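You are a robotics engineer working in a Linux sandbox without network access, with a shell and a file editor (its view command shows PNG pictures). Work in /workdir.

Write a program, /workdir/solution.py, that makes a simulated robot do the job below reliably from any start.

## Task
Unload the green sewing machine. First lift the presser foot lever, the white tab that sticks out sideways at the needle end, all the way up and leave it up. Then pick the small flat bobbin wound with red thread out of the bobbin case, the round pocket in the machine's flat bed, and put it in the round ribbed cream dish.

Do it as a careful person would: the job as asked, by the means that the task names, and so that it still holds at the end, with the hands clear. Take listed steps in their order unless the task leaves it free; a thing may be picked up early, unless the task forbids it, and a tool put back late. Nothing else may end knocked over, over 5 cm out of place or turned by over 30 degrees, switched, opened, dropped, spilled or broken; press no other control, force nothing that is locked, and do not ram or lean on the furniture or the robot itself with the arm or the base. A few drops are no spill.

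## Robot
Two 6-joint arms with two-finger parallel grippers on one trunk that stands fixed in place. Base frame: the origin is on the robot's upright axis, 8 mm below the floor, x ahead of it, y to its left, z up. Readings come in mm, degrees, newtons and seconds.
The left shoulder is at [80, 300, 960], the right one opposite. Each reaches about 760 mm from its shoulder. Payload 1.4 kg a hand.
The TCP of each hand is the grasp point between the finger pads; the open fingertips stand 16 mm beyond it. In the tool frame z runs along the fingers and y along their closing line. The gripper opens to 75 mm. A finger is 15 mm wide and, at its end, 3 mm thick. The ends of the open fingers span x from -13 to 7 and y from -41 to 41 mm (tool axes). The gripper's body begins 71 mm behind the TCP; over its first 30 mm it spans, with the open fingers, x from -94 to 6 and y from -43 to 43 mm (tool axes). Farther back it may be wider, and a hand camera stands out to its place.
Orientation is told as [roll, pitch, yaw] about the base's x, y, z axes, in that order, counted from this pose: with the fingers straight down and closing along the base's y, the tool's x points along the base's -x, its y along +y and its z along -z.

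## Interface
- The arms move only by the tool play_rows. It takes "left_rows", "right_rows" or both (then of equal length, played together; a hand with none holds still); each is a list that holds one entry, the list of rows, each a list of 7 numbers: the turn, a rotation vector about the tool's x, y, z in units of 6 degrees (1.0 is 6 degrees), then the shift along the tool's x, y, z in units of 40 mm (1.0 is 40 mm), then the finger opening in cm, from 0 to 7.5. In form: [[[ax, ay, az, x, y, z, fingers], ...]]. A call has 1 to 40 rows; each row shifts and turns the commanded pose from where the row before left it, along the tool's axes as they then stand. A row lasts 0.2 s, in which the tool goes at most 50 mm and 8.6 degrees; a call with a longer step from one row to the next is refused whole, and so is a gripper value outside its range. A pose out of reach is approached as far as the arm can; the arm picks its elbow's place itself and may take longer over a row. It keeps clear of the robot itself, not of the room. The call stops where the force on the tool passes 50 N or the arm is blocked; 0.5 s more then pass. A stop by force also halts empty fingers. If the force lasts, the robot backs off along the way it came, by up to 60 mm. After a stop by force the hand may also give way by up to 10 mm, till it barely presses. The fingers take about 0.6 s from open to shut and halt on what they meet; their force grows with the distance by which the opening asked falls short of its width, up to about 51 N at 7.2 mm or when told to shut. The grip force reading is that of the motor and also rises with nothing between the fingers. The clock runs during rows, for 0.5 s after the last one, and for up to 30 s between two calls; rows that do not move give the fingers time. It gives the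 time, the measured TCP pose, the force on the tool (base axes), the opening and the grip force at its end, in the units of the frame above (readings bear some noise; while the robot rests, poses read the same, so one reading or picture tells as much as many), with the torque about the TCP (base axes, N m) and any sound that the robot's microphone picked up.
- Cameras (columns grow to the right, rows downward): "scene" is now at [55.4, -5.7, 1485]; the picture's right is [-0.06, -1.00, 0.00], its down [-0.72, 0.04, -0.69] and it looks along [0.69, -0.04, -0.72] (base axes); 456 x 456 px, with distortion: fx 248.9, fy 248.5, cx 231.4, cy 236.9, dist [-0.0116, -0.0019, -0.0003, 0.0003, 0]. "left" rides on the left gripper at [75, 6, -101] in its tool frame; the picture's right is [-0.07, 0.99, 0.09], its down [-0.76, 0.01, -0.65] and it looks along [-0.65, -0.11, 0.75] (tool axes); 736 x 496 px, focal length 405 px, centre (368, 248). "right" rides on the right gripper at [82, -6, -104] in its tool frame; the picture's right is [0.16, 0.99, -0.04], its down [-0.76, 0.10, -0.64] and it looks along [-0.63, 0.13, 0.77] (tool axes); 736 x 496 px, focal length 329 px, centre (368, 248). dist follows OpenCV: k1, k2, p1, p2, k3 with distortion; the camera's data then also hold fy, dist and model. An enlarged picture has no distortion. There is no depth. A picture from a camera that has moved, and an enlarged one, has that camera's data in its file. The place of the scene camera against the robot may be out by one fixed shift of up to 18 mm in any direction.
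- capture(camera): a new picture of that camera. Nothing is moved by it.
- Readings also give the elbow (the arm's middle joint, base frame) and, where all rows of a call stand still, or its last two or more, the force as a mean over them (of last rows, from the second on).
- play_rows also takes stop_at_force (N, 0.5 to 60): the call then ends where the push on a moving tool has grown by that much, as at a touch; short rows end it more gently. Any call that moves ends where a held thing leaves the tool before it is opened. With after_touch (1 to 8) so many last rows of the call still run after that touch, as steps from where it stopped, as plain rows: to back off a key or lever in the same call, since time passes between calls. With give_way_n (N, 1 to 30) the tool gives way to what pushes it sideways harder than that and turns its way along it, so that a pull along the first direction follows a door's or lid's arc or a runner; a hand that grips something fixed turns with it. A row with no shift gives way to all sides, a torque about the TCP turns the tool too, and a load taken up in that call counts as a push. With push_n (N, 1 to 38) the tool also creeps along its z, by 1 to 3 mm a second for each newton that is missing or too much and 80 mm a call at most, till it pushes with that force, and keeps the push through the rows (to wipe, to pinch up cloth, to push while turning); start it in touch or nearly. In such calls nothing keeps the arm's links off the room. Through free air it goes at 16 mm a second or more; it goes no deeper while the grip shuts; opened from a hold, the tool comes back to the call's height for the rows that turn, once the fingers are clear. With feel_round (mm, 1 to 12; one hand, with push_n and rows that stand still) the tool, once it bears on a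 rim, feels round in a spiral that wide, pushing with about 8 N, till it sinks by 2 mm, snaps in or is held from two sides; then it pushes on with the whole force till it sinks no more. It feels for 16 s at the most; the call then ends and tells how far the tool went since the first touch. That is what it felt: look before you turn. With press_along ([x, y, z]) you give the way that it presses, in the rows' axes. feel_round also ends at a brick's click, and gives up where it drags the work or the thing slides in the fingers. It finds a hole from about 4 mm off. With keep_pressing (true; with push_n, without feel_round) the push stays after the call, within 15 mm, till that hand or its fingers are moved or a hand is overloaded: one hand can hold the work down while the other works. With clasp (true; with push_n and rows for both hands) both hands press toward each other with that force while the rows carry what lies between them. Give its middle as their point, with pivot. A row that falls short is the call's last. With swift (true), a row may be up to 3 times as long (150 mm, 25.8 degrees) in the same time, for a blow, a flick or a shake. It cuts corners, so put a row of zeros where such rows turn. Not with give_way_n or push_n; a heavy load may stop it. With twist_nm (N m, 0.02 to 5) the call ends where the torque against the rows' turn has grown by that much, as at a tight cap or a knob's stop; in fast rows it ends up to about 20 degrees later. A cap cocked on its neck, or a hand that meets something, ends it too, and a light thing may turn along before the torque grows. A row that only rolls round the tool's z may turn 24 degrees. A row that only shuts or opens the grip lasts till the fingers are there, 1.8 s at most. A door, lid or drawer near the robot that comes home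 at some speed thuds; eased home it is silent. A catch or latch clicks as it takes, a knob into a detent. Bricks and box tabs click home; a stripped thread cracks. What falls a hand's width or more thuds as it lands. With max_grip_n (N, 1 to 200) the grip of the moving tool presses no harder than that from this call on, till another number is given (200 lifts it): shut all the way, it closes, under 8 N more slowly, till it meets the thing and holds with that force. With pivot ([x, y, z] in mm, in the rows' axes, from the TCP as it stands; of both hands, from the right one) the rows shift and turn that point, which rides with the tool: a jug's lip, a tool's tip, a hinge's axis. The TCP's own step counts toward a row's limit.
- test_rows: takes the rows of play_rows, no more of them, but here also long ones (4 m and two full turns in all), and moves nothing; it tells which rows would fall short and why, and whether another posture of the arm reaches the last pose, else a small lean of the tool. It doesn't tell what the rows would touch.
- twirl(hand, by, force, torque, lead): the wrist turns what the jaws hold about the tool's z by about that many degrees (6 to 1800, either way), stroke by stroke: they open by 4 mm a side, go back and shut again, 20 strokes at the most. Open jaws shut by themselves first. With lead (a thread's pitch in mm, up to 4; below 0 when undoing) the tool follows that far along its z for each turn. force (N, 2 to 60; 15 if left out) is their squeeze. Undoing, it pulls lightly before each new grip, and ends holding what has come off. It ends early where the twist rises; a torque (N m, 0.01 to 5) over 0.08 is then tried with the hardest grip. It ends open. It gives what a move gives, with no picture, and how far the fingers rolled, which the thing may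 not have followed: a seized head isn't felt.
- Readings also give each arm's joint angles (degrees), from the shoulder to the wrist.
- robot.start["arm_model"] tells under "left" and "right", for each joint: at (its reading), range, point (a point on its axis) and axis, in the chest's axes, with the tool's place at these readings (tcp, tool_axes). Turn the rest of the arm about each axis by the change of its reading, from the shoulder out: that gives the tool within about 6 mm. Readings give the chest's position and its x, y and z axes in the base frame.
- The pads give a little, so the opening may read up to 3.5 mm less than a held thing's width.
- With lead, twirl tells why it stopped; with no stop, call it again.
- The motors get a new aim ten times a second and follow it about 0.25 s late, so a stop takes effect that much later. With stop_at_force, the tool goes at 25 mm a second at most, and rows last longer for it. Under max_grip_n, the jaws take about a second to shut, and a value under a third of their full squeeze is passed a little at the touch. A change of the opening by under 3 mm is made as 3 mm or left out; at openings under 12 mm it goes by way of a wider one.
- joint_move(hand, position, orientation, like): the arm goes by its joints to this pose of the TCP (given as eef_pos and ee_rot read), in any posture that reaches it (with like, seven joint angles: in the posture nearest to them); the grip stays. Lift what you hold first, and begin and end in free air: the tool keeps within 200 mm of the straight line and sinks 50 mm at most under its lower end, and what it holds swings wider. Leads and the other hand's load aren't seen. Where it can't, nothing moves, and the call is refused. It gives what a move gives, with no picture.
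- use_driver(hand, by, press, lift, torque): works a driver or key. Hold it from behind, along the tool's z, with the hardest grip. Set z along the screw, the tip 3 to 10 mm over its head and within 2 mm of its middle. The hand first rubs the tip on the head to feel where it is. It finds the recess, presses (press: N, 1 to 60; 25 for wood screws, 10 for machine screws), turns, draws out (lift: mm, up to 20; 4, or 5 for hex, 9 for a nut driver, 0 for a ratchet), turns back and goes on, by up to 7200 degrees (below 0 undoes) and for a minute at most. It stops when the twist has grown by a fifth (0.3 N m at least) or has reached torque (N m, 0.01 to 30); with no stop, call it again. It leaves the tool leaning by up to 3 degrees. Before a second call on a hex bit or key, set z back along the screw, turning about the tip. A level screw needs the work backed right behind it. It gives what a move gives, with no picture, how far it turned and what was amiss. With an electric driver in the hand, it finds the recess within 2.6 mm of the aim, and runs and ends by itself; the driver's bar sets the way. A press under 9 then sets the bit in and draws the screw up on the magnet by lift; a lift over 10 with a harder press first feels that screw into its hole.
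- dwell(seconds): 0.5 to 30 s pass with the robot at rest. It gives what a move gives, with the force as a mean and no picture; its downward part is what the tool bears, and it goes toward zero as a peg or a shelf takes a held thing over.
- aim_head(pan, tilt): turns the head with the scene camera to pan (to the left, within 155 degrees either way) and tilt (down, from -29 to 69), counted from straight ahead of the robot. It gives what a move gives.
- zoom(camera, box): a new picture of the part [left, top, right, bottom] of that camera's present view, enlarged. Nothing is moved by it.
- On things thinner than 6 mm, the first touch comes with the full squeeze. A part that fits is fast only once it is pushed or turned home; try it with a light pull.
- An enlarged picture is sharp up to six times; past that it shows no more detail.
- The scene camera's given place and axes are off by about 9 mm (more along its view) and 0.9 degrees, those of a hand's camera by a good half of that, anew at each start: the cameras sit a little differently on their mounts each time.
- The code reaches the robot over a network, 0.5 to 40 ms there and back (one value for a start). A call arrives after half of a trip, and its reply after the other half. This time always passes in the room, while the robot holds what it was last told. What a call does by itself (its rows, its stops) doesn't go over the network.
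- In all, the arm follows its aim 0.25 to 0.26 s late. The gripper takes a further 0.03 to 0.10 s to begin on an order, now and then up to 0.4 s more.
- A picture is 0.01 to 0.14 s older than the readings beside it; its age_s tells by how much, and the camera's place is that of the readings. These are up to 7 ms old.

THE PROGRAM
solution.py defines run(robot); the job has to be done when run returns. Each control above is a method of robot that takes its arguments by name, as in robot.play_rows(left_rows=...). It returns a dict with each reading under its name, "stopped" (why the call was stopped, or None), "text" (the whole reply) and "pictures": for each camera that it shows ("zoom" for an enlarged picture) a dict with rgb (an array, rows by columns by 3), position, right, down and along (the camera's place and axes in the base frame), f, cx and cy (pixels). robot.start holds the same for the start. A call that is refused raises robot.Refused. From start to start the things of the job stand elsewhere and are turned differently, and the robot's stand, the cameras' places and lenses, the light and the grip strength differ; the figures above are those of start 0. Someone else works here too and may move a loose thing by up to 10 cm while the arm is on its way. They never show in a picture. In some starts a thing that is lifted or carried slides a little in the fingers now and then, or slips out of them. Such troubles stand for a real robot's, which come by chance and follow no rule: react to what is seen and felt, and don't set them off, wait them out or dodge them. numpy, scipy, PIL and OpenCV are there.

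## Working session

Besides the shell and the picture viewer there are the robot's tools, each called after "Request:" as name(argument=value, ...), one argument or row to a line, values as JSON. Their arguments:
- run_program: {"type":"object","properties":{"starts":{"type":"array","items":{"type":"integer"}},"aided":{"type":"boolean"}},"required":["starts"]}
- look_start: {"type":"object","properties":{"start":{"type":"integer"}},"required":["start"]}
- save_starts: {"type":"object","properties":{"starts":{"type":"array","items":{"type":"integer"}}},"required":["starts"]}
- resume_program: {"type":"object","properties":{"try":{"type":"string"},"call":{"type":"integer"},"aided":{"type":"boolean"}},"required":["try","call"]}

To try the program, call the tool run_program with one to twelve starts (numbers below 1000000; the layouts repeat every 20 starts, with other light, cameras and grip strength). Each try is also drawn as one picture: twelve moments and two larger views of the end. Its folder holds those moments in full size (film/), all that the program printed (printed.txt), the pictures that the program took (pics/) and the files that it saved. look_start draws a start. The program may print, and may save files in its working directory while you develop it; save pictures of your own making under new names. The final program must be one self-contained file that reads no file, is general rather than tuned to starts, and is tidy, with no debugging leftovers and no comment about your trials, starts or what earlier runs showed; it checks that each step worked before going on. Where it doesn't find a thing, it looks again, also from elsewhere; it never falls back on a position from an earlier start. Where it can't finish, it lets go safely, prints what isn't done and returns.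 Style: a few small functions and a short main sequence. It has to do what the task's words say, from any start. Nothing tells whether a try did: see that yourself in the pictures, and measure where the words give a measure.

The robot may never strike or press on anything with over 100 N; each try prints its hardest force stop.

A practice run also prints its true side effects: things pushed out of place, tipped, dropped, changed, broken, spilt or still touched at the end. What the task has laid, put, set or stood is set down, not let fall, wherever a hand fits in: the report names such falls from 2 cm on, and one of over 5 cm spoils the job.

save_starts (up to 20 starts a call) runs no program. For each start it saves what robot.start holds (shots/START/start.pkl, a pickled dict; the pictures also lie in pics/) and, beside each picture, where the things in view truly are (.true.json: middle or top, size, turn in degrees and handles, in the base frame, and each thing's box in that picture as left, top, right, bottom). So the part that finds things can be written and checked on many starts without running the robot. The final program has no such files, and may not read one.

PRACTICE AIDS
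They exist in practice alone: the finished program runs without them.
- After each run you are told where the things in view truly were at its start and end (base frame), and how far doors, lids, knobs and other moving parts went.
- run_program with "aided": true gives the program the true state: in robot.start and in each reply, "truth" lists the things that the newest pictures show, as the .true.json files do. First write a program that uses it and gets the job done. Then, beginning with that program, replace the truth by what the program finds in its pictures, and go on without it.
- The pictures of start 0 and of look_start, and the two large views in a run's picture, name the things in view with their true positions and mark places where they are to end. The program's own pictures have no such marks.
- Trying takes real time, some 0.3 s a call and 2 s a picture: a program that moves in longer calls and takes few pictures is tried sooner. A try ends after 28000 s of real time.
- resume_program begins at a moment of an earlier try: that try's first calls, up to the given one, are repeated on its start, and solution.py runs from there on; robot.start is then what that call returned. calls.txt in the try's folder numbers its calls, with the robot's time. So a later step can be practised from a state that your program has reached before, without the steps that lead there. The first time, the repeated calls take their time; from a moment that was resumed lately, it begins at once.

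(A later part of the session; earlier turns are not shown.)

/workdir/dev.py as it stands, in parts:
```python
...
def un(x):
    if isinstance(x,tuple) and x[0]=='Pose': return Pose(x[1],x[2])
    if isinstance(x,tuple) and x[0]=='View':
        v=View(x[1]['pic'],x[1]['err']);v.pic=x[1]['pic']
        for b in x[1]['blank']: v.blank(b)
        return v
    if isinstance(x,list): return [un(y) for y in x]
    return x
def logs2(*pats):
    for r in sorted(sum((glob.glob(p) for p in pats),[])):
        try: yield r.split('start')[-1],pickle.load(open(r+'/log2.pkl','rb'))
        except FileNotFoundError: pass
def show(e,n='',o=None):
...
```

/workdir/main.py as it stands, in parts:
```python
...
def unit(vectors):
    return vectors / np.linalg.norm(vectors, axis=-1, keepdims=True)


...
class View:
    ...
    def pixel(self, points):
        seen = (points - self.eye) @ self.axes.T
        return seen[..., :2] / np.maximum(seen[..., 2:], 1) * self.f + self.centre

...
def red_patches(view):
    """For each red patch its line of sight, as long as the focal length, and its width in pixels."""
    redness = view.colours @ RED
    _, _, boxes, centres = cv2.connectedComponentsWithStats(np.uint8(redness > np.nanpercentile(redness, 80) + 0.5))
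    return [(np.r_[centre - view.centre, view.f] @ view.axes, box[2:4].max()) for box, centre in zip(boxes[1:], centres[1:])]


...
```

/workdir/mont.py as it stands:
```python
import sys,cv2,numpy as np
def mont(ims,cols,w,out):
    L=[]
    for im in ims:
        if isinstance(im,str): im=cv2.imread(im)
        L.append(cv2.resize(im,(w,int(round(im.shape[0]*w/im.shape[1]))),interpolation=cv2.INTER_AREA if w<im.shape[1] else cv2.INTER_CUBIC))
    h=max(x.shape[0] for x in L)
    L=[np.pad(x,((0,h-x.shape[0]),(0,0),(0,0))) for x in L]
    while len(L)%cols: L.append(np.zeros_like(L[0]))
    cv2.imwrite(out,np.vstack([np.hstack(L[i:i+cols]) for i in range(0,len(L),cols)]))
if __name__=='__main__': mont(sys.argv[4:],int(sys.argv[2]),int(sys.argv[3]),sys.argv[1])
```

```bash
cd /workdir; cat dbg.py; echo ------; cat drop.py; echo ------; cat ed.py; echo -----; cat sm.sh lg.sh; echo ----; cat sh.py; echo ----; cat dev.py; ls; ls runs | tail -30
```

```text
# ======== development wrapper
import pickle as _pk
_LOG=[];_TR={}
def _r(x,n=1): return np.round(np.asarray(x,float),n).tolist()
def _p(*a): print(*[str(x).replace(', ',',') for x in a])
class _Proxy:
    def __init__(s,r): s._r=r;s.start=r.start;s.Refused=r.Refused;s.n=0;s._note(r.start)
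    def _note(s,r):
        for x in r.get('truth') or []: _TR[x['name']]=x
    def __getattr__(s,name):
        def f(**k):
            r=getattr(s._r,name)(**k);s.n+=1;s._note(r)
            if name=='play_rows':
                sd='left' if 'left_rows' in k else 'right'
                import sys
                fr=sys._getframe(1);A=fr.f_locals.get('self');names=[]
                while fr and len(names)<5: names.append(fr.f_code.co_name);fr=fr.f_back
                names=[n for n in names if n not in('send','follow')]
                _p(f'  #{s.n}',r['time_s'],sd[0],'/'.join(names[:2]),r[sd+'_eef_pos'],'e',_r(r[sd+'_eef_pos']-tool_pose(sd,A.goal).place),'w',r[sd+'_gripper_width'],r['stopped'] or '',*[k+':'+str(v) for k,v in r.items() if not k.startswith(('left_','right_','chest','head','time','text','truth','pictures','stopped')) and 'joints allow' not in k])
            return r
        return f
_vi=View.__init__
def _init(s,picture,camera_error=0):
    _vi(s,picture,camera_error);s.rec=dict(pic=picture,err=camera_error,blank=[])
View.__init__=_init
_vb=View.blank
def _blank(s,p): _vb(s,p);s.rec['blank'].append(p)
View.blank=_blank
def _pl(x):
    if isinstance(x,Pose): return ('Pose',x.place,x.axes)
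    if isinstance(x,View): return ('View',x.rec)
    if isinstance(x,(tuple,list)): return [_pl(y) for y in x]
    return x
def _wrap(name):
    f=globals()[name]
    def g(*a,**k):
        o=f(*a,**k);_LOG.append(dict(name=name,a=_pl(a),k=k,o=_pl(o),truth=dict(_TR)))
        if isinstance(o,tuple):
            if name!='find_dish' or k.get('stretch')==8 or 'tilt' in k: _p(name,_r(o[0],2),_r(o[1].at(a[2]) if name=='find_machine_near' else a[1].own(o[1].place) if name=='find_fingers' else o[1].place),'up',_r(unit(o[1].axes[:,2])[:2]*57),'yaw',_r(bearing(o[1].axes[:,0])),_r(np.linalg.norm(o[1].axes,axis=0)[1:]*[90,45]) if name=='find_dish' else '')
        else: _p(name,_r(o))
        return o
    globals()[name]=g
for _n in ('find_machine','find_machine_near','find_fingers','find_bobbin','find_dish','lever_rise','red_spots','red_in_dish','red_near'):
    if _n in globals(): _wrap(_n)
_fit=fit
def fit(*a,**k):
    o=_fit(*a,**k)
    if k==dict(tilt=1,spin=5): _p('scene fit',_r(o[0],2),_r(o[1].place));_LOG.append(dict(name='find_machine_zoom',a=_pl(a[:1]),k=k,o=_pl(o)))
    return o
_run=run
def run(robot):
    try: _run(_Proxy(robot))
    finally:
        _pk.dump(_LOG,open('log2.pkl','wb'))
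    print('\n'*3000)
------

_tv=Arm.travel;_done=[]
def _travel(s,machine,tool):
    import sys
    if sys._getframe(1).f_code.co_name=='carry_to_dish' and not _done:
        _done.append(1);f=(abs(tool.place[0])*7.31)%1*.75;_p('TESTDROP',_r(f,2))
        w=[s.goal]+plan_route(s.side,machine,s.goal,joints_for(s.side,tool).clip(JOINT_LOW,JOINT_HIGH))
        if f>.1: s.follow([w[1],w[1]+(w[2]-w[1])*(f-.1)],rest=0)
        s.opening=40;s.follow(w[1+(f>.1):3]);s.fingers(0);raise Trouble('test drop')
    return _tv(s,machine,tool)
Arm.travel=_travel
------
s=open('main.py').read()
def rep(a,b,n=1):
    global s
    assert s.count(a)==n,(s.count(a),a)
    s=s.replace(a,b)
def between(a,b,new):
    global s
    i=s.index(a);j=s.index(b,i) if b else len(s)
    s=s[:i]+new+s[j:]
def save():
    compile(s,'main.py','exec');open('main.py','w').write(s);open('solution.py','w').write(s+open('dbg.py').read())
-----
for r in "$@"; do echo -n "${r##*start}: "; grep -vE '^$' $r/printed.txt | grep -E "^[a-zA-Z]|heard|force|left the|blocked" | sed -E 's/^find_([a-z_]+) ([0-9.]+) .*/\1 \2/; s/^scene fit ([0-9.]+).*/S \1/; s/^red_(spots|near).*//; s/^machine [0-9.]+//; s/machine_near/m/; s/^fingers/f/; s/^bobbin/b/; s/^dish/d/; s/^ *(#[0-9]+) .* w /\1 w/; s/ 0\././' | grep -v '^$' | cut -c1-110 | tr '\n' ' '; echo; done
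for r in "$@"; do echo "== $r"; grep -v '^$' $r/printed.txt | cut -c1-${W:-170}; done
----
exec(open('dev.py').read())
ims=[]
for n,L in logs2(*sys.argv[4:]):
    for t in sys.argv[3].split(','):
        nm,_,k=t.partition(':');E=[e for e in L if e['name'].endswith(nm) and (nm!='dish' or e['o'][0]>.45 or 'tilt' in e['k'])]
        if k: E=E[int(k):][:1]
        ims+=[show(e,n) for e in E]
mont(ims,int(sys.argv[1]),int(sys.argv[2]),'v/a.png')
----
import pickle,glob,sys,time
exec(open('main.py').read())
from tr import truth,start,mpose
from mont import mont
np.set_printoptions(suppress=True,precision=1,linewidth=220)
def logs(pat):
    for r in sorted(glob.glob(pat)):
        try: yield r.split('start')[-1],{e['tag']:e for e in pickle.load(open(r+'/log.pkl','rb'))}
        except FileNotFoundError: pass
def draw(pic,view,items,text='',k=1):
    im=cv2.resize(pic['rgb'][:,:,::-1],None,fx=k,fy=k,interpolation=cv2.INTER_CUBIC)
    for outline,pose,col in items:
        px,n=view.edge(pose.at(outline(pose.own(view.eye))))
        for p,m in zip((px+.5)*k-.5,n):
            if np.abs(p).max()<5000: cv2.line(im,tuple((p*16).astype(int).tolist()),tuple(((p+m*3)*16).astype(int).tolist()),col,1,cv2.LINE_AA,4)
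    cv2.putText(im,text,(5,25),0,.8,(0,255,255),2);return im
def undist(p):
    if 'dist' not in p: return p
    K=np.array([[p['f'],0,p['cx']-.5],[0,p.get('fy',p['f']),p['cy']-.5],[0,0,1]]);N=K.copy();N[1,1]=p['f']
    return dict(p,rgb=cv2.undistort(p['rgb'],K,np.array(p['dist']),None,N))
def tpose(n):
    o,a,_=mpose(truth(int(n)%20));return Pose(o,turn([0,0,a]))
def un(x):
    if isinstance(x,tuple) and x[0]=='Pose': return Pose(x[1],x[2])
    if isinstance(x,tuple) and x[0]=='View':
        v=View(x[1]['pic'],x[1]['err']);v.pic=x[1]['pic']
        for b in x[1]['blank']: v.blank(b)
        return v
    if isinstance(x,list): return [un(y) for y in x]
    return x
def logs2(*pats):
    for r in sorted(sum((glob.glob(p) for p in pats),[])):
        try: yield r.split('start')[-1],pickle.load(open(r+'/log2.pkl','rb'))
        except FileNotFoundError: pass
def show(e,n='',o=None):
    a=un(e['a']);o=un(e['o']) if o is None else o;v=a[0];nm=e['name'];col=(255,0,255);items=[];txt=''
    if nm.startswith('find_machine'): items=[(machine_outline,o[1],col)]
    if nm=='find_dish': items=[(dish_outline,o[1],col)]
    if nm=='find_bobbin': items=[(lambda eye:thread_outline(eye,False),o[1],(255,255,0))]
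    if nm=='red_in_dish': items=[(dish_outline,a[1],col)];txt=str(o)
    if nm in('tab_rise','lever_rise'): items=[(lever_outline,Pose(a[1].at(TAB+o*UP),a[1].axes),col)];txt='%.1f'%o
    if nm.startswith('find'): txt='%.2f'%o[0]
    im=draw(v.pic,v,items,f"{n} {nm.replace('find_','')} {txt}")
    if nm=='red_spots':
        for s in o: cv2.circle(im,tuple(v.pixel(a[1].at(s)).astype(int).tolist()),14,(255,255,0),1)
    return im
aided.py
aided2.py
arm.py
base.py
dbg.py
dev.py
dims.py
drop.py
ed.py
exp.py
exp_jack.py
head.py
kin.py
lg.sh
main.py
main_v1.py
mont.py
pics
plan.py
runs
see.py
sh.py
shots
showlog.py
sm.sh
solution.py
start0
sysid.py
t1.py
t10.py
t11.py
t12.py
t13.py
t14.py
t15.py
t16.py
t2.py
t3.py
t4.py
t5.py
t6.py
t7.py
t8.py
t9.py
tplan.py
tr.py
v
011_start31
011_start35
012_start32
012_start33
012_start34
012_start36
012_start37
012_start38
012_start39
012_start40
012_start41
012_start43
012_start47
012_start49
013_start44
013_start46
013_start52
013_start53
013_start56
013_start57
013_start60
013_start67
014_start45
014_start48
014_start52
014_start53
014_start55
014_start56
014_start62
014_start77
```

```bash
cd /workdir; W=200 sh lg.sh runs/014_start45 | head -60; W=200 sh lg.sh runs/014_start62 | head -90
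```

```text
== runs/014_start45
find_machine 0.93 [792.7,-105.1,765.4] up [0.0,0.0] yaw 44.3 
scene fit 0.89 [793.7,-104.9,762.6]
  #5 7.1 r travel/_travel [606.2,6.4,904.7] e [-0.3,-0.1,-1.5] w 46.1 
find_fingers 0.7 [5.7,0.8,-3.1] up [51.0,10.3] yaw -78.6 
find_machine_near 0.77 [700.0,26.8,891.9] up [0.9,-0.3] yaw 42.4 
  #9 10.7 r line/reach [654.6,15.5,885.0] e [-0.8,-0.7,-0.9] w 0.0 
find_machine_near 0.71 [701.4,25.6,892.6] up [0.8,-0.4] yaw 42.1 
  #11 13.6 r line/reach [691.4,22.1,870.5] e [-1.0,0.1,0.7] w 0.0 
  #12 16.0 r fingers/spread_under_tab [688.1,22.3,865.5] e [-4.3,0.3,-4.3] w 21.9 
  #13 16.9 r fingers/spread_under_tab [687.5,21.9,864.7] e [-4.9,-0.1,-5.1] w 25.2 
  #14 18.0 r fingers/spread_under_tab [688.3,22.3,866.7] e [-4.1,0.3,-3.1] w 29.6 
  #15 19.1 r fingers/spread_under_tab [688.8,22.5,868.0] e [-3.6,0.5,-1.8] w 33.2 
  #16 20.9 r fingers/spread_under_tab [688.7,23.5,870.2] e [-3.7,1.5,0.4] w 38.1  heard:click
  #17 21.8 r fingers/spread_under_tab [689.0,23.4,870.7] e [-3.4,1.4,0.9] w 39.6 
  #18 23.1 r fingers/lift_lever [688.4,23.4,869.7] e [-4.0,1.4,-0.1] w 13.6 
  #19 26.0 r line/lift_lever [630.9,8.2,902.3] e [0.8,-1.5,-1.9] w 13.6 
find_machine_near 0.77 [703.1,29.7,893.3] up [1.0,-0.4] yaw 41.9 
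lever_rise 11.5
  #21 31.8 r send_home/survey [395.4,-303.3,885.2] e [-0.8,-0.4,0.9] w 13.6 
find_machine 0.93 [796.8,-104.6,763.2] up [0.0,0.0] yaw 43.9 
scene fit 0.86 [795.7,-104.2,762.6]
red_spots [[-106.2,18.4,65.0],[-365.8,70.2,5.0]]
  #28 38.5 r travel/_travel [676.2,-176.3,896.7] e [-0.6,-2.4,-2.6] w 39.6 
find_fingers 0.69 [0.2,0.5,-1.0] up [39.9,8.2] yaw -168.7 
find_machine_near 0.74 [723.2,-160.5,839.5] up [0.6,0.4] yaw 41.6 
red_near [722.5,-160.9,837.7]
find_bobbin 0.85 [722.1,-161.0,839.8] up [0.5,0.6] yaw 41.6 
  #34 42.4 r line/reach [712.7,-165.0,870.5] e [-1.0,-2.3,-1.3] w 39.6 
  #35 43.3 r reach/pick_bobbin [715.9,-162.1,870.7] e [2.2,0.6,-1.1] w 39.6 
  #36 44.2 r reach/pick_bobbin [712.3,-162.9,869.2] e [-1.4,-0.2,-2.6] w 39.6 
  #37 45.1 r reach/pick_bobbin [713.6,-162.6,872.7] e [-0.1,0.1,0.9] w 39.6 
find_bobbin 0.79 [724.1,-159.5,841.0] up [0.5,0.5] yaw 41.6 
  #40 46.3 r line/reach [718.1,-161.9,871.5] e [2.3,-0.7,8.5] w 39.6 
  #41 47.2 r reach/pick_bobbin [714.8,-161.3,856.7] e [-1.0,-0.1,-6.3] w 39.6 
  #42 48.1 r reach/pick_bobbin [715.0,-161.2,857.3] e [-0.8,0.0,-5.7] w 39.6 
  #43 49.0 r reach/pick_bobbin [714.4,-161.0,860.4] e [-1.4,0.2,-2.6] w 39.6 
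  #44 50.8 r line/pick_bobbin [717.9,-160.1,856.2] e [2.1,1.1,5.2] w 39.6 
  #45 51.9 r fingers/pick_bobbin [718.0,-160.3,856.1] e [2.2,0.9,5.1] w 19.0 
  #46 53.8 r line/pick_bobbin [713.8,-161.1,877.0] e [-2.0,0.1,-9.0] w 19.0 
TESTDROP 0.39
  #47 56.3 r _travel/carry_to_dish [648.9,-126.9,910.9] e [0.1,-1.1,-6.3] w 19.0 
  #48 59.6 r _travel/carry_to_dish [421.7,-110.0,912.1] e [-0.3,-0.9,0.2] w 40.0 
  #49 60.9 r fingers/_travel [420.8,-109.9,911.9] e [-1.2,-0.8,0.0] w 0.0 
Trouble: test drop
  #50 64.1 r send_home/survey [396.6,-301.9,882.1] e [0.4,1.0,-2.2] w 0.0 
find_machine 0.9 [795.0,-104.6,765.2] up [0.0,0.0] yaw 43.8 
scene fit 0.84 [795.6,-104.2,762.7]
  #55 68.8 l send_home/change_view [226.0,319.8,900.4] e [-18.0,-47.2,2.2] w 60.0  left hand out of reach,approached as far as the arm can:row 11 (row 11: the arm would meet the robot's body; short by
Trouble: a pose was out of reach
  #56 69.6 l send_home/survey [226.0,319.7,900.4] e [-18.0,-47.3,2.2] w 60.0  left hand out of reach,approached as far as the arm can:row 1 (row 1: the arm would meet the robot's body; short by 16.0 m
Trouble: a pose was out of reach
  #57 70.4 l send_home/survey [226.0,319.7,900.4] e [-18.0,-47.3,2.2] w 60.0  left hand out of reach,approached as far as the arm can:row 1 (row 1: the arm would meet the robot's body; short by 17.0 m
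Trouble: a pose was out of reach
  #58 71.1 l send_home/survey [226.0,319.7,900.4] e [-18.0,-47.3,2.2] w 60.0  left hand out of reach,approached as far as the arm can:row 1 (row 1: the arm would meet the robot's body; short by 16.0 m
Trouble: a pose was out of reach
  #59 71.9 l send_home/survey [226.0,319.7,900.4] e [-18.0,-47.3,2.2] w 60.0  left hand out of reach,approached as far as the arm can:row 1 (row 1: the arm would meet the robot's body; short by 16.0 m
Trouble: a pose was out of reach
  #60 72.7 l send_home/survey [226.0,319.7,900.4] e [-18.0,-47.3,2.2] w 60.0  left hand out of reach,approached as far as the arm can:row 1 (row 1: the arm would meet the robot's body; short by 16.0 m
Trouble: a pose was out of reach
== runs/014_start62
find_machine 0.65 [610.2,418.4,769.2] up [-0.0,-0.0] yaw 86.7 
scene fit 0.64 [609.4,418.4,768.4]
  #3 4.8 l send_home/change_view [244.4,367.4,897.1] e [0.4,0.4,-1.1] w 60.1 
  #4 8.3 r send_home/change_view [243.2,-365.6,897.2] e [-0.8,1.4,-1.0] w 60.1 
find_machine 0.8 [610.1,417.9,769.5] up [-0.0,0.0] yaw 86.6 
scene fit 0.73 [610.4,418.7,767.6]
  #10 16.5 l travel/_travel [385.0,384.3,908.4] e [-1.4,1.0,-2.8] w 46.1 
find_fingers 0.86 [-3.2,9.8,1.1] up [36.8,36.6] yaw -45.3 
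find_machine_near 0.94 [436.7,458.4,877.7] up [1.8,-0.5] yaw 86.0 
  #14 20.3 l line/reach [405.3,423.1,872.9] e [-1.2,-0.8,1.2] w 0.0 
  #15 21.2 l reach/lift_lever [405.4,424.4,869.3] e [-1.1,0.5,-2.4] w 0.0 
  #16 22.2 l reach/lift_lever [407.7,424.6,874.3] e [1.2,0.7,2.6] w 0.0 
  #17 23.1 l reach/lift_lever [407.2,423.9,871.3] e [0.7,-0.0,-0.4] w 0.0 
find_machine_near 0.85 [436.7,459.8,877.8] up [2.3,-0.3] yaw 86.4 
  #19 25.9 l line/reach [430.0,451.4,854.4] e [-1.1,-0.6,-0.5] w 0.0 
  #20 27.0 l fingers/spread_under_tab [427.9,449.7,848.7] e [-3.2,-2.3,-6.2] w 21.8 
  #21 28.1 l fingers/spread_under_tab [427.6,449.3,848.2] e [-3.5,-2.7,-6.7] w 23.9 
  #22 29.7 l fingers/spread_under_tab [427.3,448.7,849.7] e [-3.8,-3.3,-5.2] w 28.3 
  #23 30.6 l fingers/spread_under_tab [427.5,449.4,851.4] e [-3.6,-2.6,-3.5] w 32.9 
  #24 31.7 l fingers/spread_under_tab [427.9,449.7,853.2] e [-3.2,-2.3,-1.7] w 37.2  heard:click
  #25 37.9 l fingers/spread_under_tab [427.8,448.9,853.7] e [-3.3,-3.1,-1.2] w 37.8 
  #26 39.2 l fingers/lift_lever [427.6,449.2,853.7] e [-3.5,-2.8,-1.2] w 13.9 
  #27 41.9 l line/lift_lever [387.1,405.3,889.0] e [-1.0,0.0,-0.4] w 13.9 
find_machine_near 0.92 [437.4,458.1,877.5] up [1.7,-0.5] yaw 85.8 
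lever_rise 12.0
  #29 48.1 l send_home/survey [243.0,366.7,896.9] e [-1.0,-0.3,-1.3] w 13.9 
find_machine 0.83 [610.8,418.4,769.6] up [-0.0,-0.0] yaw 86.7 
scene fit 0.75 [611.2,419.3,767.5]
red_spots [[-106.6,19.5,65.0],[-235.7,-349.7,5.0]]
  #36 57.8 l travel/_travel [575.0,320.1,917.7] e [0.0,-0.6,0.7] w 39.8 
find_machine_near 0.83 [579.7,336.2,832.0] up [1.4,-0.8] yaw 85.5 
red_near [574.0,335.6,827.8]
find_bobbin 0.54 [579.8,336.3,831.3] up [-4.8,0.9] yaw -94.7 
  #40 63.0 l line/reach [576.1,335.5,864.7] e [-1.0,-0.8,-1.5] w 39.8 
  #41 63.9 l reach/pick_bobbin [578.1,335.9,867.4] e [1.0,-0.4,1.2] w 39.8 
find_bobbin 0.68 [578.5,336.0,832.9] up [1.4,-0.7] yaw 85.6 
  #44 66.5 l line/reach [573.6,335.5,851.8] e [-2.2,-0.5,-6.0] w 39.8 
  #45 67.6 l reach/pick_bobbin [578.2,335.9,864.4] e [2.4,-0.1,6.6] w 39.8 
  #46 68.5 l reach/pick_bobbin [574.3,336.3,854.6] e [-1.5,0.3,-3.2] w 39.8 
  #47 69.4 l reach/pick_bobbin [576.3,336.1,861.1] e [0.5,0.1,3.3] w 39.8 
  #48 71.2 l line/pick_bobbin [575.2,335.9,848.7] e [-0.6,-0.1,2.9] w 39.8 
  #49 72.3 l fingers/pick_bobbin [575.9,336.0,848.8] e [0.1,0.0,3.0] w 19.6 
  #50 74.2 l line/pick_bobbin [575.0,335.6,879.6] e [-0.8,-0.4,-1.2] w 19.6 
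TESTDROP 0.55
  #51 76.6 l _travel/carry_to_dish [541.3,218.2,903.7] e [-1.8,0.9,-2.1] w 20.3 
  #52 78.3 l _travel/carry_to_dish [489.7,146.8,903.6] e [-1.5,0.5,-0.7] w 40.3 
  #53 79.8 l fingers/_travel [489.3,147.0,902.8] e [-1.9,0.7,-1.5] w 0.0 
Trouble: test drop
  #54 84.8 l send_home/survey [242.8,367.3,897.8] e [-1.2,0.3,-0.4] w 0.0 
find_machine 0.77 [612.0,418.9,768.9] up [0.0,0.0] yaw 86.8 
scene fit 0.75 [611.1,419.3,767.5]
red_in_dish 0.0
red_spots [[-150.9,-305.7,5.0],[-235.9,-349.7,5.0],[-159.2,23.8,5.0]]
  #61 95.9 l travel/_travel [565.8,249.1,862.3] e [-1.4,-0.3,-0.9] w 40.0 
find_machine_near 0.91 [560.6,276.4,778.3] up [1.5,-0.2] yaw 85.5 
red_near [562.9,273.5,777.2]
find_bobbin 0.78 [568.3,282.6,774.4] up [1.3,-0.5] yaw 85.5 
  #65 99.9 l line/reach [566.8,271.9,819.9] e [-0.5,-8.5,10.6] w 40.0 
  #66 100.8 l reach/pick_bobbin [566.6,272.7,819.5] e [-0.7,-7.7,10.2] w 39.9 
  #67 101.7 l reach/pick_bobbin [566.8,273.1,819.1] e [-0.5,-7.3,9.8] w 40.0 
  #68 102.7 l reach/pick_bobbin [566.6,273.5,818.8] e [-0.7,-6.9,9.5] w 40.0 
find_bobbin 0.71 [567.8,284.3,775.6] up [1.2,-0.5] yaw 85.5 
  #71 104.0 l line/reach [567.2,271.5,819.2] e [0.4,-10.6,18.7] w 40.0 
  #72 104.9 l reach/pick_bobbin [567.8,271.9,817.6] e [1.0,-10.2,17.1] w 40.0 
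  #73 105.8 l reach/pick_bobbin [567.9,272.6,817.1] e [1.1,-9.5,16.6] w 40.0 
  #74 106.7 l reach/pick_bobbin [568.0,273.1,816.3] e [1.2,-9.0,15.8] w 40.0 
  #75 108.7 l line/pick_bobbin [570.2,269.7,815.0] e [3.4,-12.4,26.5] w 39.9 
  #76 109.8 l fingers/pick_bobbin [567.2,272.4,800.8] e [0.4,-9.7,12.3] w 0.0 
  #77 111.7 l line/pick_bobbin [564.8,279.0,820.8] e [-2.0,-3.1,-2.7] w 0.0 
Trouble: the bobbin is not in the fingers
  #78 120.1 l send_home/survey [243.3,365.4,896.9] e [-0.7,-1.6,-1.3] w 0.0 
find_machine 0.79 [611.7,418.9,769.0] up [-0.0,-0.0] yaw 86.7 
scene fit 0.72 [610.9,419.5,767.6]
red_in_dish 0.0
red_spots [[-151.1,-305.6,5.0],[-235.6,-350.0,5.0],[-159.1,23.2,5.0],[-80.8,313.9,5.0],[-119.6,336.2,5.0],[-130.5,335.6,5.0]]
  #85 131.1 l travel/_travel [566.5,249.1,861.3] e [-1.2,-0.5,-2.0] w 40.0 
find_machine_near 0.9 [561.6,276.3,778.2] up [1.4,-0.2] yaw 85.4 
red_near [563.4,273.8,777.2]
find_bobbin 0.76 [568.3,282.2,775.3] up [1.2,-0.5] yaw 85.4 
  #89 135.0 l line/reach [567.9,272.7,818.0] e [0.7,-6.8,7.9] w 40.0 
  #90 136.0 l reach/pick_bobbin [568.0,273.2,817.5] e [0.8,-6.3,7.4] w 39.9 
  #91 136.9 l reach/pick_bobbin [567.9,273.5,817.2] e [0.7,-6.0,7.1] w 40.0 
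  #92 137.8 l reach/pick_bobbin [567.9,273.8,816.8] e [0.7,-5.7,6.7] w 40.0 
find_bobbin 0.81 [567.4,284.3,776.2] up [1.4,-0.6] yaw 85.4 
  #95 139.1 l line/reach [569.5,271.8,815.3] e [3.2,-9.7,14.3] w 40.0 
  #96 140.0 l reach/pick_bobbin [569.3,272.1,814.5] e [3.0,-9.4,13.5] w 40.0 
  #97 141.0 l reach/pick_bobbin [569.1,272.9,814.0] e [2.8,-8.6,13.0] w 39.9 
  #98 141.9 l reach/pick_bobbin [568.8,273.2,813.3] e [2.5,-8.3,12.3] w 39.9 
  #99 143.6 l line/pick_bobbin [570.3,271.0,813.1] e [4.0,-10.5,24.1] w 40.0 
```

```bash
cd /workdir; W=200 sh lg.sh runs/014_start56 | sed -n 25,75p; cat t8.py; cat t15.py; cat tr.py
```

```text
find_machine 0.69 [578.5,442.4,751.9] up [-0.0,-0.0] yaw 90.6 
scene fit 0.68 [579.6,444.1,749.4]
red_spots [[-107.7,21.8,65.0],[-151.1,-310.2,5.0],[-236.6,-354.1,5.0]]
  #33 51.4 l travel/_travel [553.4,346.0,899.5] e [-0.5,1.0,-0.7] w 39.9 
find_fingers 0.92 [2.7,1.3,-4.5] up [17.4,-0.7] yaw 176.9 
find_machine_near 0.79 [554.4,346.0,827.7] up [-2.3,3.2] yaw 88.9 
red_near [548.1,346.8,823.2]
find_bobbin 0.61 [555.6,346.0,822.8] up [4.7,2.1] yaw 88.6 
  #39 56.9 l line/reach [552.3,345.9,856.0] e [-0.2,-0.9,-1.5] w 39.9 
find_bobbin 0.71 [550.0,349.7,832.2] up [-2.3,2.9] yaw 88.9 
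  #42 58.2 l line/reach [546.1,350.6,854.3] e [-0.8,0.1,-2.7] w 39.9 
  #43 59.1 l reach/pick_bobbin [546.6,351.0,854.9] e [-0.3,0.5,-2.1] w 39.9 
  #44 60.9 l line/pick_bobbin [548.1,351.1,849.5] e [1.2,0.6,4.5] w 39.9 
  #45 62.0 l fingers/pick_bobbin [548.7,353.7,849.4] e [1.8,3.2,4.4] w 18.6 
  #46 64.0 l line/pick_bobbin [545.1,352.2,875.5] e [-1.8,1.7,-4.5] w 18.6 
TESTDROP 0.54
  #47 66.5 l _travel/carry_to_dish [487.2,218.1,902.0] e [-0.4,0.1,-3.5] w 18.6 
  #48 68.9 l _travel/carry_to_dish [388.9,153.4,898.5] e [-0.4,2.2,-1.6] w 39.5  heard:thud
  #49 70.0 l fingers/_travel [388.8,153.0,898.5] e [-0.5,1.8,-1.6] w 0.0 
Trouble: test drop
  #50 74.2 l send_home/survey [243.5,368.0,896.8] e [-0.5,1.0,-1.4] w 0.0 
find_machine 0.7 [578.9,442.1,751.9] up [-0.0,-0.0] yaw 90.7 
scene fit 0.66 [579.8,444.3,749.2]
red_in_dish 0.0
red_spots [[-240.6,66.8,5.0]]
  #57 85.1 r travel/_travel [487.3,172.1,831.6] e [-1.5,0.4,0.7] w 39.9 
find_fingers 0.98 [-1.4,1.1,3.1] up [25.2,32.3] yaw -128.0 
find_machine_near 0.53 [486.6,216.9,782.2] up [0.7,-1.7] yaw 88.7 
red_near [513.6,203.5,754.2]
find_bobbin 0.0 [519.9,217.3,755.1] up [-0.0,0.0] yaw 90.1 
Trouble: the bobbin was not found
  #63 95.2 r send_home/survey [241.7,-366.4,896.1] e [-2.3,0.6,-2.1] w 39.9 
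find_machine 0.71 [579.0,442.3,751.3] up [-0.0,-0.0] yaw 90.8 
scene fit 0.67 [579.6,444.2,749.3]
red_in_dish 0.0
red_spots [[-240.6,67.0,5.0]]
  #70 106.0 r travel/_travel [487.2,171.5,831.6] e [-1.4,-0.1,0.5] w 39.9 
find_machine_near 0.5 [492.6,212.1,789.6] up [1.0,1.7] yaw 90.1 
red_near [513.5,203.4,754.3]
find_bobbin 0.0 [526.4,203.5,746.5] up [-0.0,-0.0] yaw 90.2 
Trouble: the bobbin was not found
  #74 115.6 r send_home/survey [242.6,-363.3,897.7] e [-1.4,3.7,-0.5] w 39.9 
find_machine 0.71 [578.8,442.3,751.7] up [-0.0,-0.0] yaw 90.8 
scene fit 0.66 [579.3,444.1,749.6]
red_in_dish 0.0
red_spots [[-240.5,66.8,5.0]]
  #81 126.2 r travel/_travel [487.8,172.5,832.6] e [-0.7,0.9,1.3] w 39.9 
find_machine_near 0.54 [485.0,217.8,782.4] up [0.6,-1.6] yaw 88.8 
red_near [513.3,203.4,754.6]
find_bobbin 0.0 [515.6,211.2,758.7] up [-0.0,-0.0] yaw 90.2 
Trouble: the bobbin was not found
exec(open('dev.py').read())
np.set_printoptions(precision=0)
def yl(M,T):
    z=T.axes[:,2]@M.axes;return int(bearing(z)),int(round(np.degrees(np.arccos(-z[2]))))
for i in range(20):
    M=tpose(i);d=truth(i);r=d['ramekin'];D=Pose(M.own(np.r_[r['centre'][:2],M.place[2]]),np.eye(3));t=time.time();o=f'{i:2}'
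    for spot,g,bk,dish in ((TAB-26*UP,WEDGE,(90,25),D),(POCKET,PINCH,(60,20),D),(D.place+14*UP,PINCH,(50,35),None)):
        if dish: s,T,side=best((*plan_grip(sd,M,spot,g,dish),sd) for sd in ARM_BASE)
        else: s,T=plan_grip(side,M,spot,g)
        q=joints_for(side,T);F=T.backed(*bk);qf=joints_for(side,F)
        sh=lambda q,T:int(np.linalg.norm(tool_pose(side,q.clip(JOINT_LOW,JOINT_HIGH)).place-T.place))
        o+=f' | {side[0]} {yl(M,T)} {q[1:].astype(int).tolist()} sh{sh(q,T)},{sh(qf,F)} g{int(gaps(side,q,M,dish)[2:].min())}'.replace(', ',',')
        if g is WEDGE and 'potted money plant' in d:
            o+=' pl%d'%(np.linalg.norm((T.at(HAND_BALLS[:,:3])-d['potted money plant']['centre'])[:,:2],axis=1)-HAND_BALLS[:,3]).min()
    print(o)
print(time.time()-t,truth(10)['potted money plant'])
exec(open('dev.py').read())
full=dish_outline
def plain(eye):
    arcs = [half_ring(eye, *DISH_RIM, near=False)[:, ::-1], half_ring(eye, *DISH_FOOT)[:, ::-1]]
    return np.concatenate(arcs + flanks(eye, DISH_FOOT, DISH_RIM))
S=[];H=[]
for n,L in logs2('runs/011*','runs/012*','runs/013*'):
    E=[e for e in L if e['name']=='find_dish' and 'tilt' not in e['k']]
    if not E: continue
    i=[j for j,e in enumerate(E) if e['k']['stretch']==8][0]
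    g=un(E[i-1]['a'])[1];S.append((n,un(E[i-1]['a'])[0],un(E[i]['a'])[0],Pose(g.at([-160,-400,0]),g.axes),un(E[i]['o'])[1]))
    E=[e for e in L if e['name']=='find_dish' and 'tilt' in e['k']]
    for e in (E[:6] if n=='56' else E[:3:2]): H.append((n,un(e['a']),un(e['o'])))
def test(job):
    global CREAM,dish_outline
    dish_outline=[plain,full][job[0]];CREAM=np.float32(job[1]);A=[];B=[];Z=[];rng=np.random.default_rng(job[2])
    for n,w,z,g,o in S:
        s,d=find_dish(w,g.moved(np.r_[rng.uniform(-25,25,2),0]),(250,500,0),shift=(30,30,1),stretch=7)
        s,d=find_dish(z,Pose(d.place,g.axes),(25,25,0),shift=(30,30,1),stretch=7)
        A.append(int(s*100)*(1 if np.linalg.norm(d.place-o.place)<3 else -1));Z.append(np.linalg.norm(d.axes,axis=0)[1:]*[90,45]-np.array(truth(int(n)%20)['ramekin']['size'])[::2])
    for n,a,o in H:
        s,d=find_dish(a[0],a[1].moved(np.r_[rng.uniform(-70,70,2),0]),(125,125,48),tilt=3,stretch=1)
        B.append(int(s*100)*(1 if o[0]<.55 or np.linalg.norm(d.place-o[1].place)<10 else -1))
    return job,sorted(A)[:5],np.median(A),np.mean(Z,0),np.std(Z,0),sorted(B)[:5],np.median(B)
if __name__=='__main__':
    from multiprocessing import Pool
    cv2.setNumThreads(1)
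    with Pool(2) as p:
        for r in p.imap(test,list(itertools.product([1],[(-5,2,5)],range(6)))): print(*r)
import json,numpy as np,pickle
def truth(i):
    d={}
    for c in ('scene','left','right'):
        for x in json.load(open(f'shots/{i}/pics/000_{c}.true.json'))['things']: d.setdefault(x['name'],x)
    return d
def start(i): return pickle.load(open(f'shots/{i}/start.pkl','rb'))
def Rz(a):
    a=np.radians(a);return np.array([[np.cos(a),-np.sin(a),0],[np.sin(a),np.cos(a),0],[0,0,1]])
def mpose(d):
    l=d['presser foot lever']
    if 'sewing machine' in d:
        m=d['sewing machine'];o=np.array(m['centre']);o[2]=m['foot_top_z'][0]
        return o,m['yaw']+90,1
    if 'sewing run key' in d:
        ax=d['sewing run key']['axis'];a=np.degrees(np.arctan2(ax[1],ax[0]))
    else:
        v=np.array(l['handles'][0])-l['centre'];a=np.degrees(np.arctan2(v[1],v[0])-np.arctan2(24,2))
    return np.array(l['handles'][0])-Rz(a)@[17,165.5,109],a,0
if __name__=='__main__':
  for i in range(20):
    d=truth(i)
    o,a,ok=mpose(d);R=Rz(a)
    loc=lambda p:np.round(R.T@(np.array(p)-o)).tolist()
    l=d.get('presser foot lever');b=d.get('wound bobbin');r=d.get('ramekin')
    B=o+R@[-100,10,60]
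    ds=lambda p:[round(np.linalg.norm(np.array(p[:2])-[60,y])) for y in (300,-300)]
    print(i,'M',o.round(),round(a),ok,'dL',ds(l['handles'][0]),'dB',ds(B),'dR',ds(r['centre']),'R',loc(r['centre']),r['size'],'sh', loc([60,300,960])[:2],loc([60,-300,960])[:2], (loc(b['centre']),b['size']) if b else '', loc(d['potted money plant']['centre']) if 'potted money plant' in d else '', l['now'])
  print(truth(4)['needle bar'],truth(4)['bobbin winder switch'])
```

```bash
cd /workdir; python sh.py 3 620 near:4,bobbin:2,red_spots:1 'runs/014_start56'; python - <<'E'
exec(open('dev.py').read())
for n,L in logs2('runs/014_start56'):
    E=[e for e in L if e['name']=='red_near'][1]
    v,p=un(E['a']);print(v.eye,p,v.axes.round(2).tolist(),v.pixel(p))
    for ray,w in red_patches(v): print(v.pixel(v.eye+ray),w,unit(ray).round(2).tolist())
E
```

```text
[407.9  59.8 842.8] [513.6 203.5 754.2] [[-0.86, 0.5, -0.09], [-0.03, 0.12, 0.99], [0.51, 0.86, -0.08]] [344.6  84.4]
[416.1 170.4] 35 [0.4, 0.87, -0.28]
[ 12.4 180.4] 24 [0.95, 0.29, -0.13]
[127.  215.8] 34 [0.88, 0.47, -0.09]
[233.5 216.4] 16 [0.76, 0.64, -0.12]
[  4.9 227.6] 13 [0.95, 0.3, -0.04]
[ 28.8 226.7] 3 [0.94, 0.33, -0.05]
[ 34.4 226.3] 5 [0.94, 0.33, -0.05]
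[ 33.8 232.1] 11 [0.94, 0.34, -0.04]
[  1.1 243.7] 4 [0.96, 0.29, -0.01]
[ 17.7 256.1] 41 [0.95, 0.32, 0.01]
```

View /workdir/v/a.png

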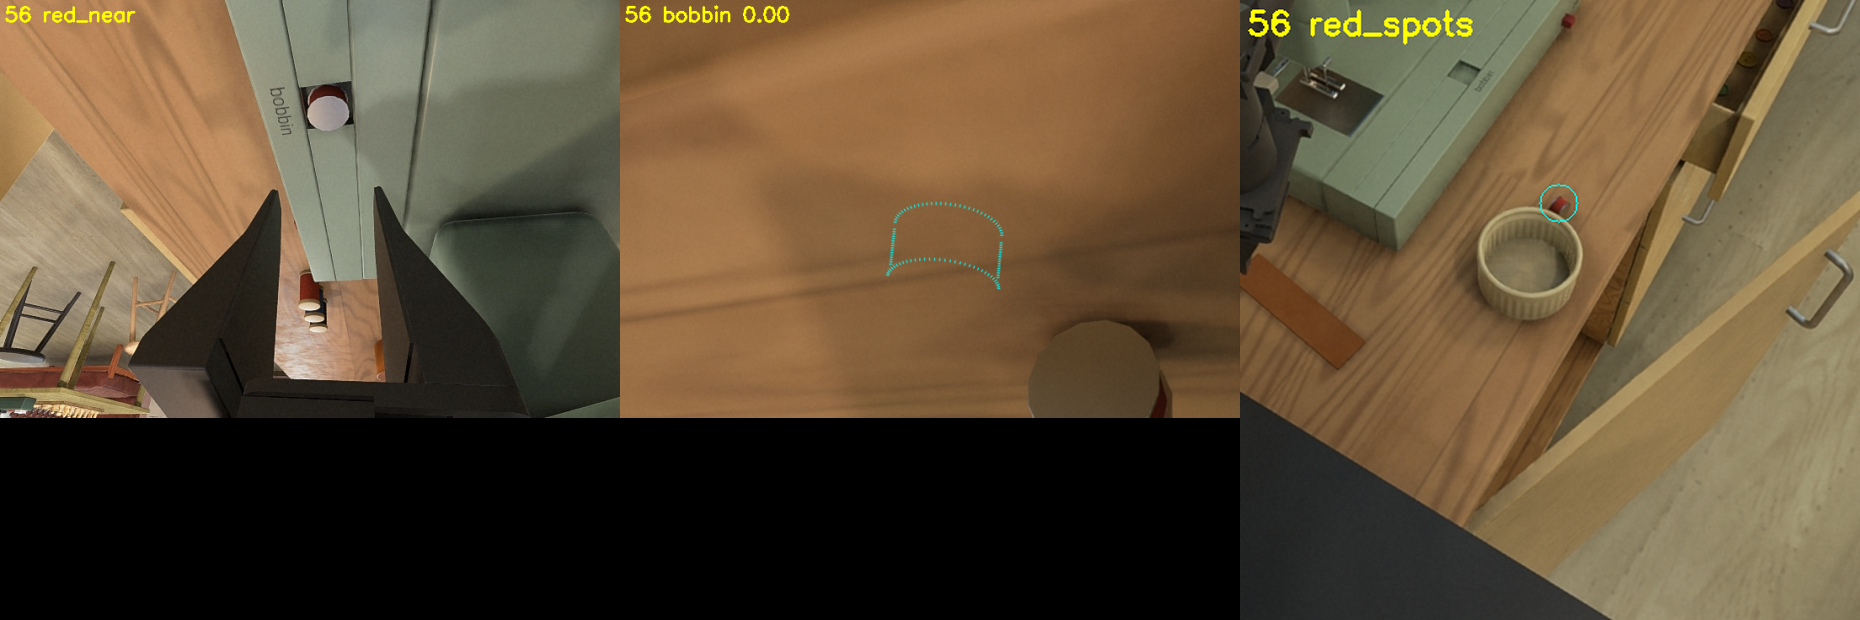

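```bash
cd /workdir; sh sm.sh runs/014_start{48,52,53,55,77} runs/013_start60; for r in 014_start48 014_start52 014_start53 014_start55 014_start77 013_start60; do grep -E "fingers/pick|find_bobbin" runs/$r/printed.txt | tail -3; done; cat > t17.py <<'E'
exec(open('dev.py').read())
ims=[]
for n,L in logs2('runs/014_start45'):
    E=[e for e in L if e['name']=='find_dish']
    for e in E: print(e['o'][0],e['o'][1][1]); ims.append(show(e,n))
mont(ims,3,620,'v/a.png')
E
python t17.py
```

```text
48: S.91 f.77 m.85 m.8 #16 w38.1  heard:click m.86 lever_rise 12.0 S.9 f.7 m.79 b.87 b.85 TESTDROP.62 Trouble: test drop S.89 red_in_dish.0 red_in_dish.0 red_in_dish.0 m.98 d.95 red_in_dish.0 f.78 m.98 b.79 b.77 d.68 d.84 d.99 red_in_dish 1.0 
52: S.89 f.82 m.95 m.87 #16 w36.3  heard:click m.92 lever_rise 11.0 S.9 f.82 m.74 b.85 b.86 TESTDROP.66 Trouble: test drop S.9 red_in_dish 1.0 
53: S.55 S.68 f.94 m.96 m.87 #22 w34.0  heard:click m.88 lever_rise 12.0 S.69 m.79 b.69 b.73 TESTDROP.2 #49 w39.6  heard:thud Trouble: test drop S.68 red_in_dish.0 red_in_dish.0 m.79 b.83 b.83 d.79 d.79 d.83 red_in_dish 1.0 
55: S.92 f.98 m.73 m.89 #17 w36.4  heard:click m.89 lever_rise 12.0 S.89 f.93 m.85 b.88 b.88 TESTDROP.34 Trouble: test drop S.86 red_in_dish.0 m.86 b.75 b.8 d.63 d.69 d.76 red_in_dish.0 Trouble: the bobbin is not seen in the dish S.88 red_in_dish 1.0 
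77: S.88 f.42 Trouble: the fingertips were not found S.89 f.77 m.91 m.79 #24 w30.1  heard:click m.91 lever_rise 12.0 S.89 f.88 m.81 b.87 b.7 TESTDROP.74 #53 w40.1  heard:thud Trouble: test drop S.85 red_in_dish.0 m.8 b.75 b.69 d.63 d.5 d.69 red_in_dish 1.0 
60: S.92 d.97 f.5 m.84 m.85 #18 w37.7  heard:click m.84 lever_rise 12.5 S.93 d.91 f.98 m.87 b.81 b.86 #44 w0.0 stopped in row 8 (right hand): the held thing left the tool; the commanded pose is now the measured o Trouble: stopped in row 8 (right hand): the held thing left the tool; the commanded pose is now the measured o S.89 d.91 red_in_dish.0 m.86 b.9 b.88 d.85 d.86 d.97 red_in_dish 1.0 
find_bobbin 0.79 [551.5,-119.9,781.3] up [-3.2,0.9] yaw 43.8 
find_bobbin 0.77 [547.8,-117.9,782.9] up [-3.1,1.0] yaw 43.8 
  #73 82.2 r fingers/pick_bobbin [545.0,-119.8,796.4] e [-0.0,-0.6,0.7] w 19.3 
find_bobbin 0.85 [761.4,257.6,842.9] up [-0.8,2.1] yaw 40.6 
find_bobbin 0.86 [763.3,261.1,843.2] up [-0.7,2.0] yaw 40.6 
  #40 51.6 l fingers/pick_bobbin [759.2,259.1,858.0] e [5.5,-0.2,5.9] w 19.1 
find_bobbin 0.83 [558.2,291.0,777.7] up [-0.5,1.2] yaw 91.6 
find_bobbin 0.83 [556.0,290.6,781.3] up [-3.2,-0.1] yaw -87.9 
  #70 97.5 l fingers/pick_bobbin [556.6,287.9,798.3] e [3.0,-1.8,4.1] w 19.2 
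find_bobbin 0.75 [599.9,-40.2,785.7] up [2.2,-1.5] yaw 3.1 
find_bobbin 0.8 [602.2,-43.1,786.6] up [5.5,0.6] yaw 123.0 
  #62 77.4 r fingers/pick_bobbin [598.0,-45.4,800.3] e [0.0,0.2,1.5] w 19.3 
find_bobbin 0.75 [553.6,-187.6,783.1] up [-55.8,-11.7] yaw -78.1 
find_bobbin 0.69 [557.9,-186.2,786.0] up [-55.8,-11.7] yaw -78.2 
  #74 97.1 r fingers/pick_bobbin [553.8,-187.4,797.7] e [-2.4,-1.1,-1.4] w 19.4 
find_bobbin 0.9 [576.1,-163.4,799.0] up [43.4,-36.9] yaw 49.6 
find_bobbin 0.88 [578.5,-164.1,796.2] up [-41.7,38.8] yaw -132.9 
  #62 76.4 r fingers/pick_bobbin [575.6,-164.6,810.5] e [-0.4,-0.0,1.4] w 22.2 
0.9807692307692307 [ 435.6 -104.4  762.6]
0.8653846153846154 [ 435.5 -103.8  762.6]
0.46153846153846156 [ 438.4 -109.9  762.6]
0.9326923076923077 [ 435.5 -103.6  762.6]
0.4326923076923077 [ 437.8 -108.8  762.7]
0.5523809523809524 [ 437.9 -105.   762.7]
```

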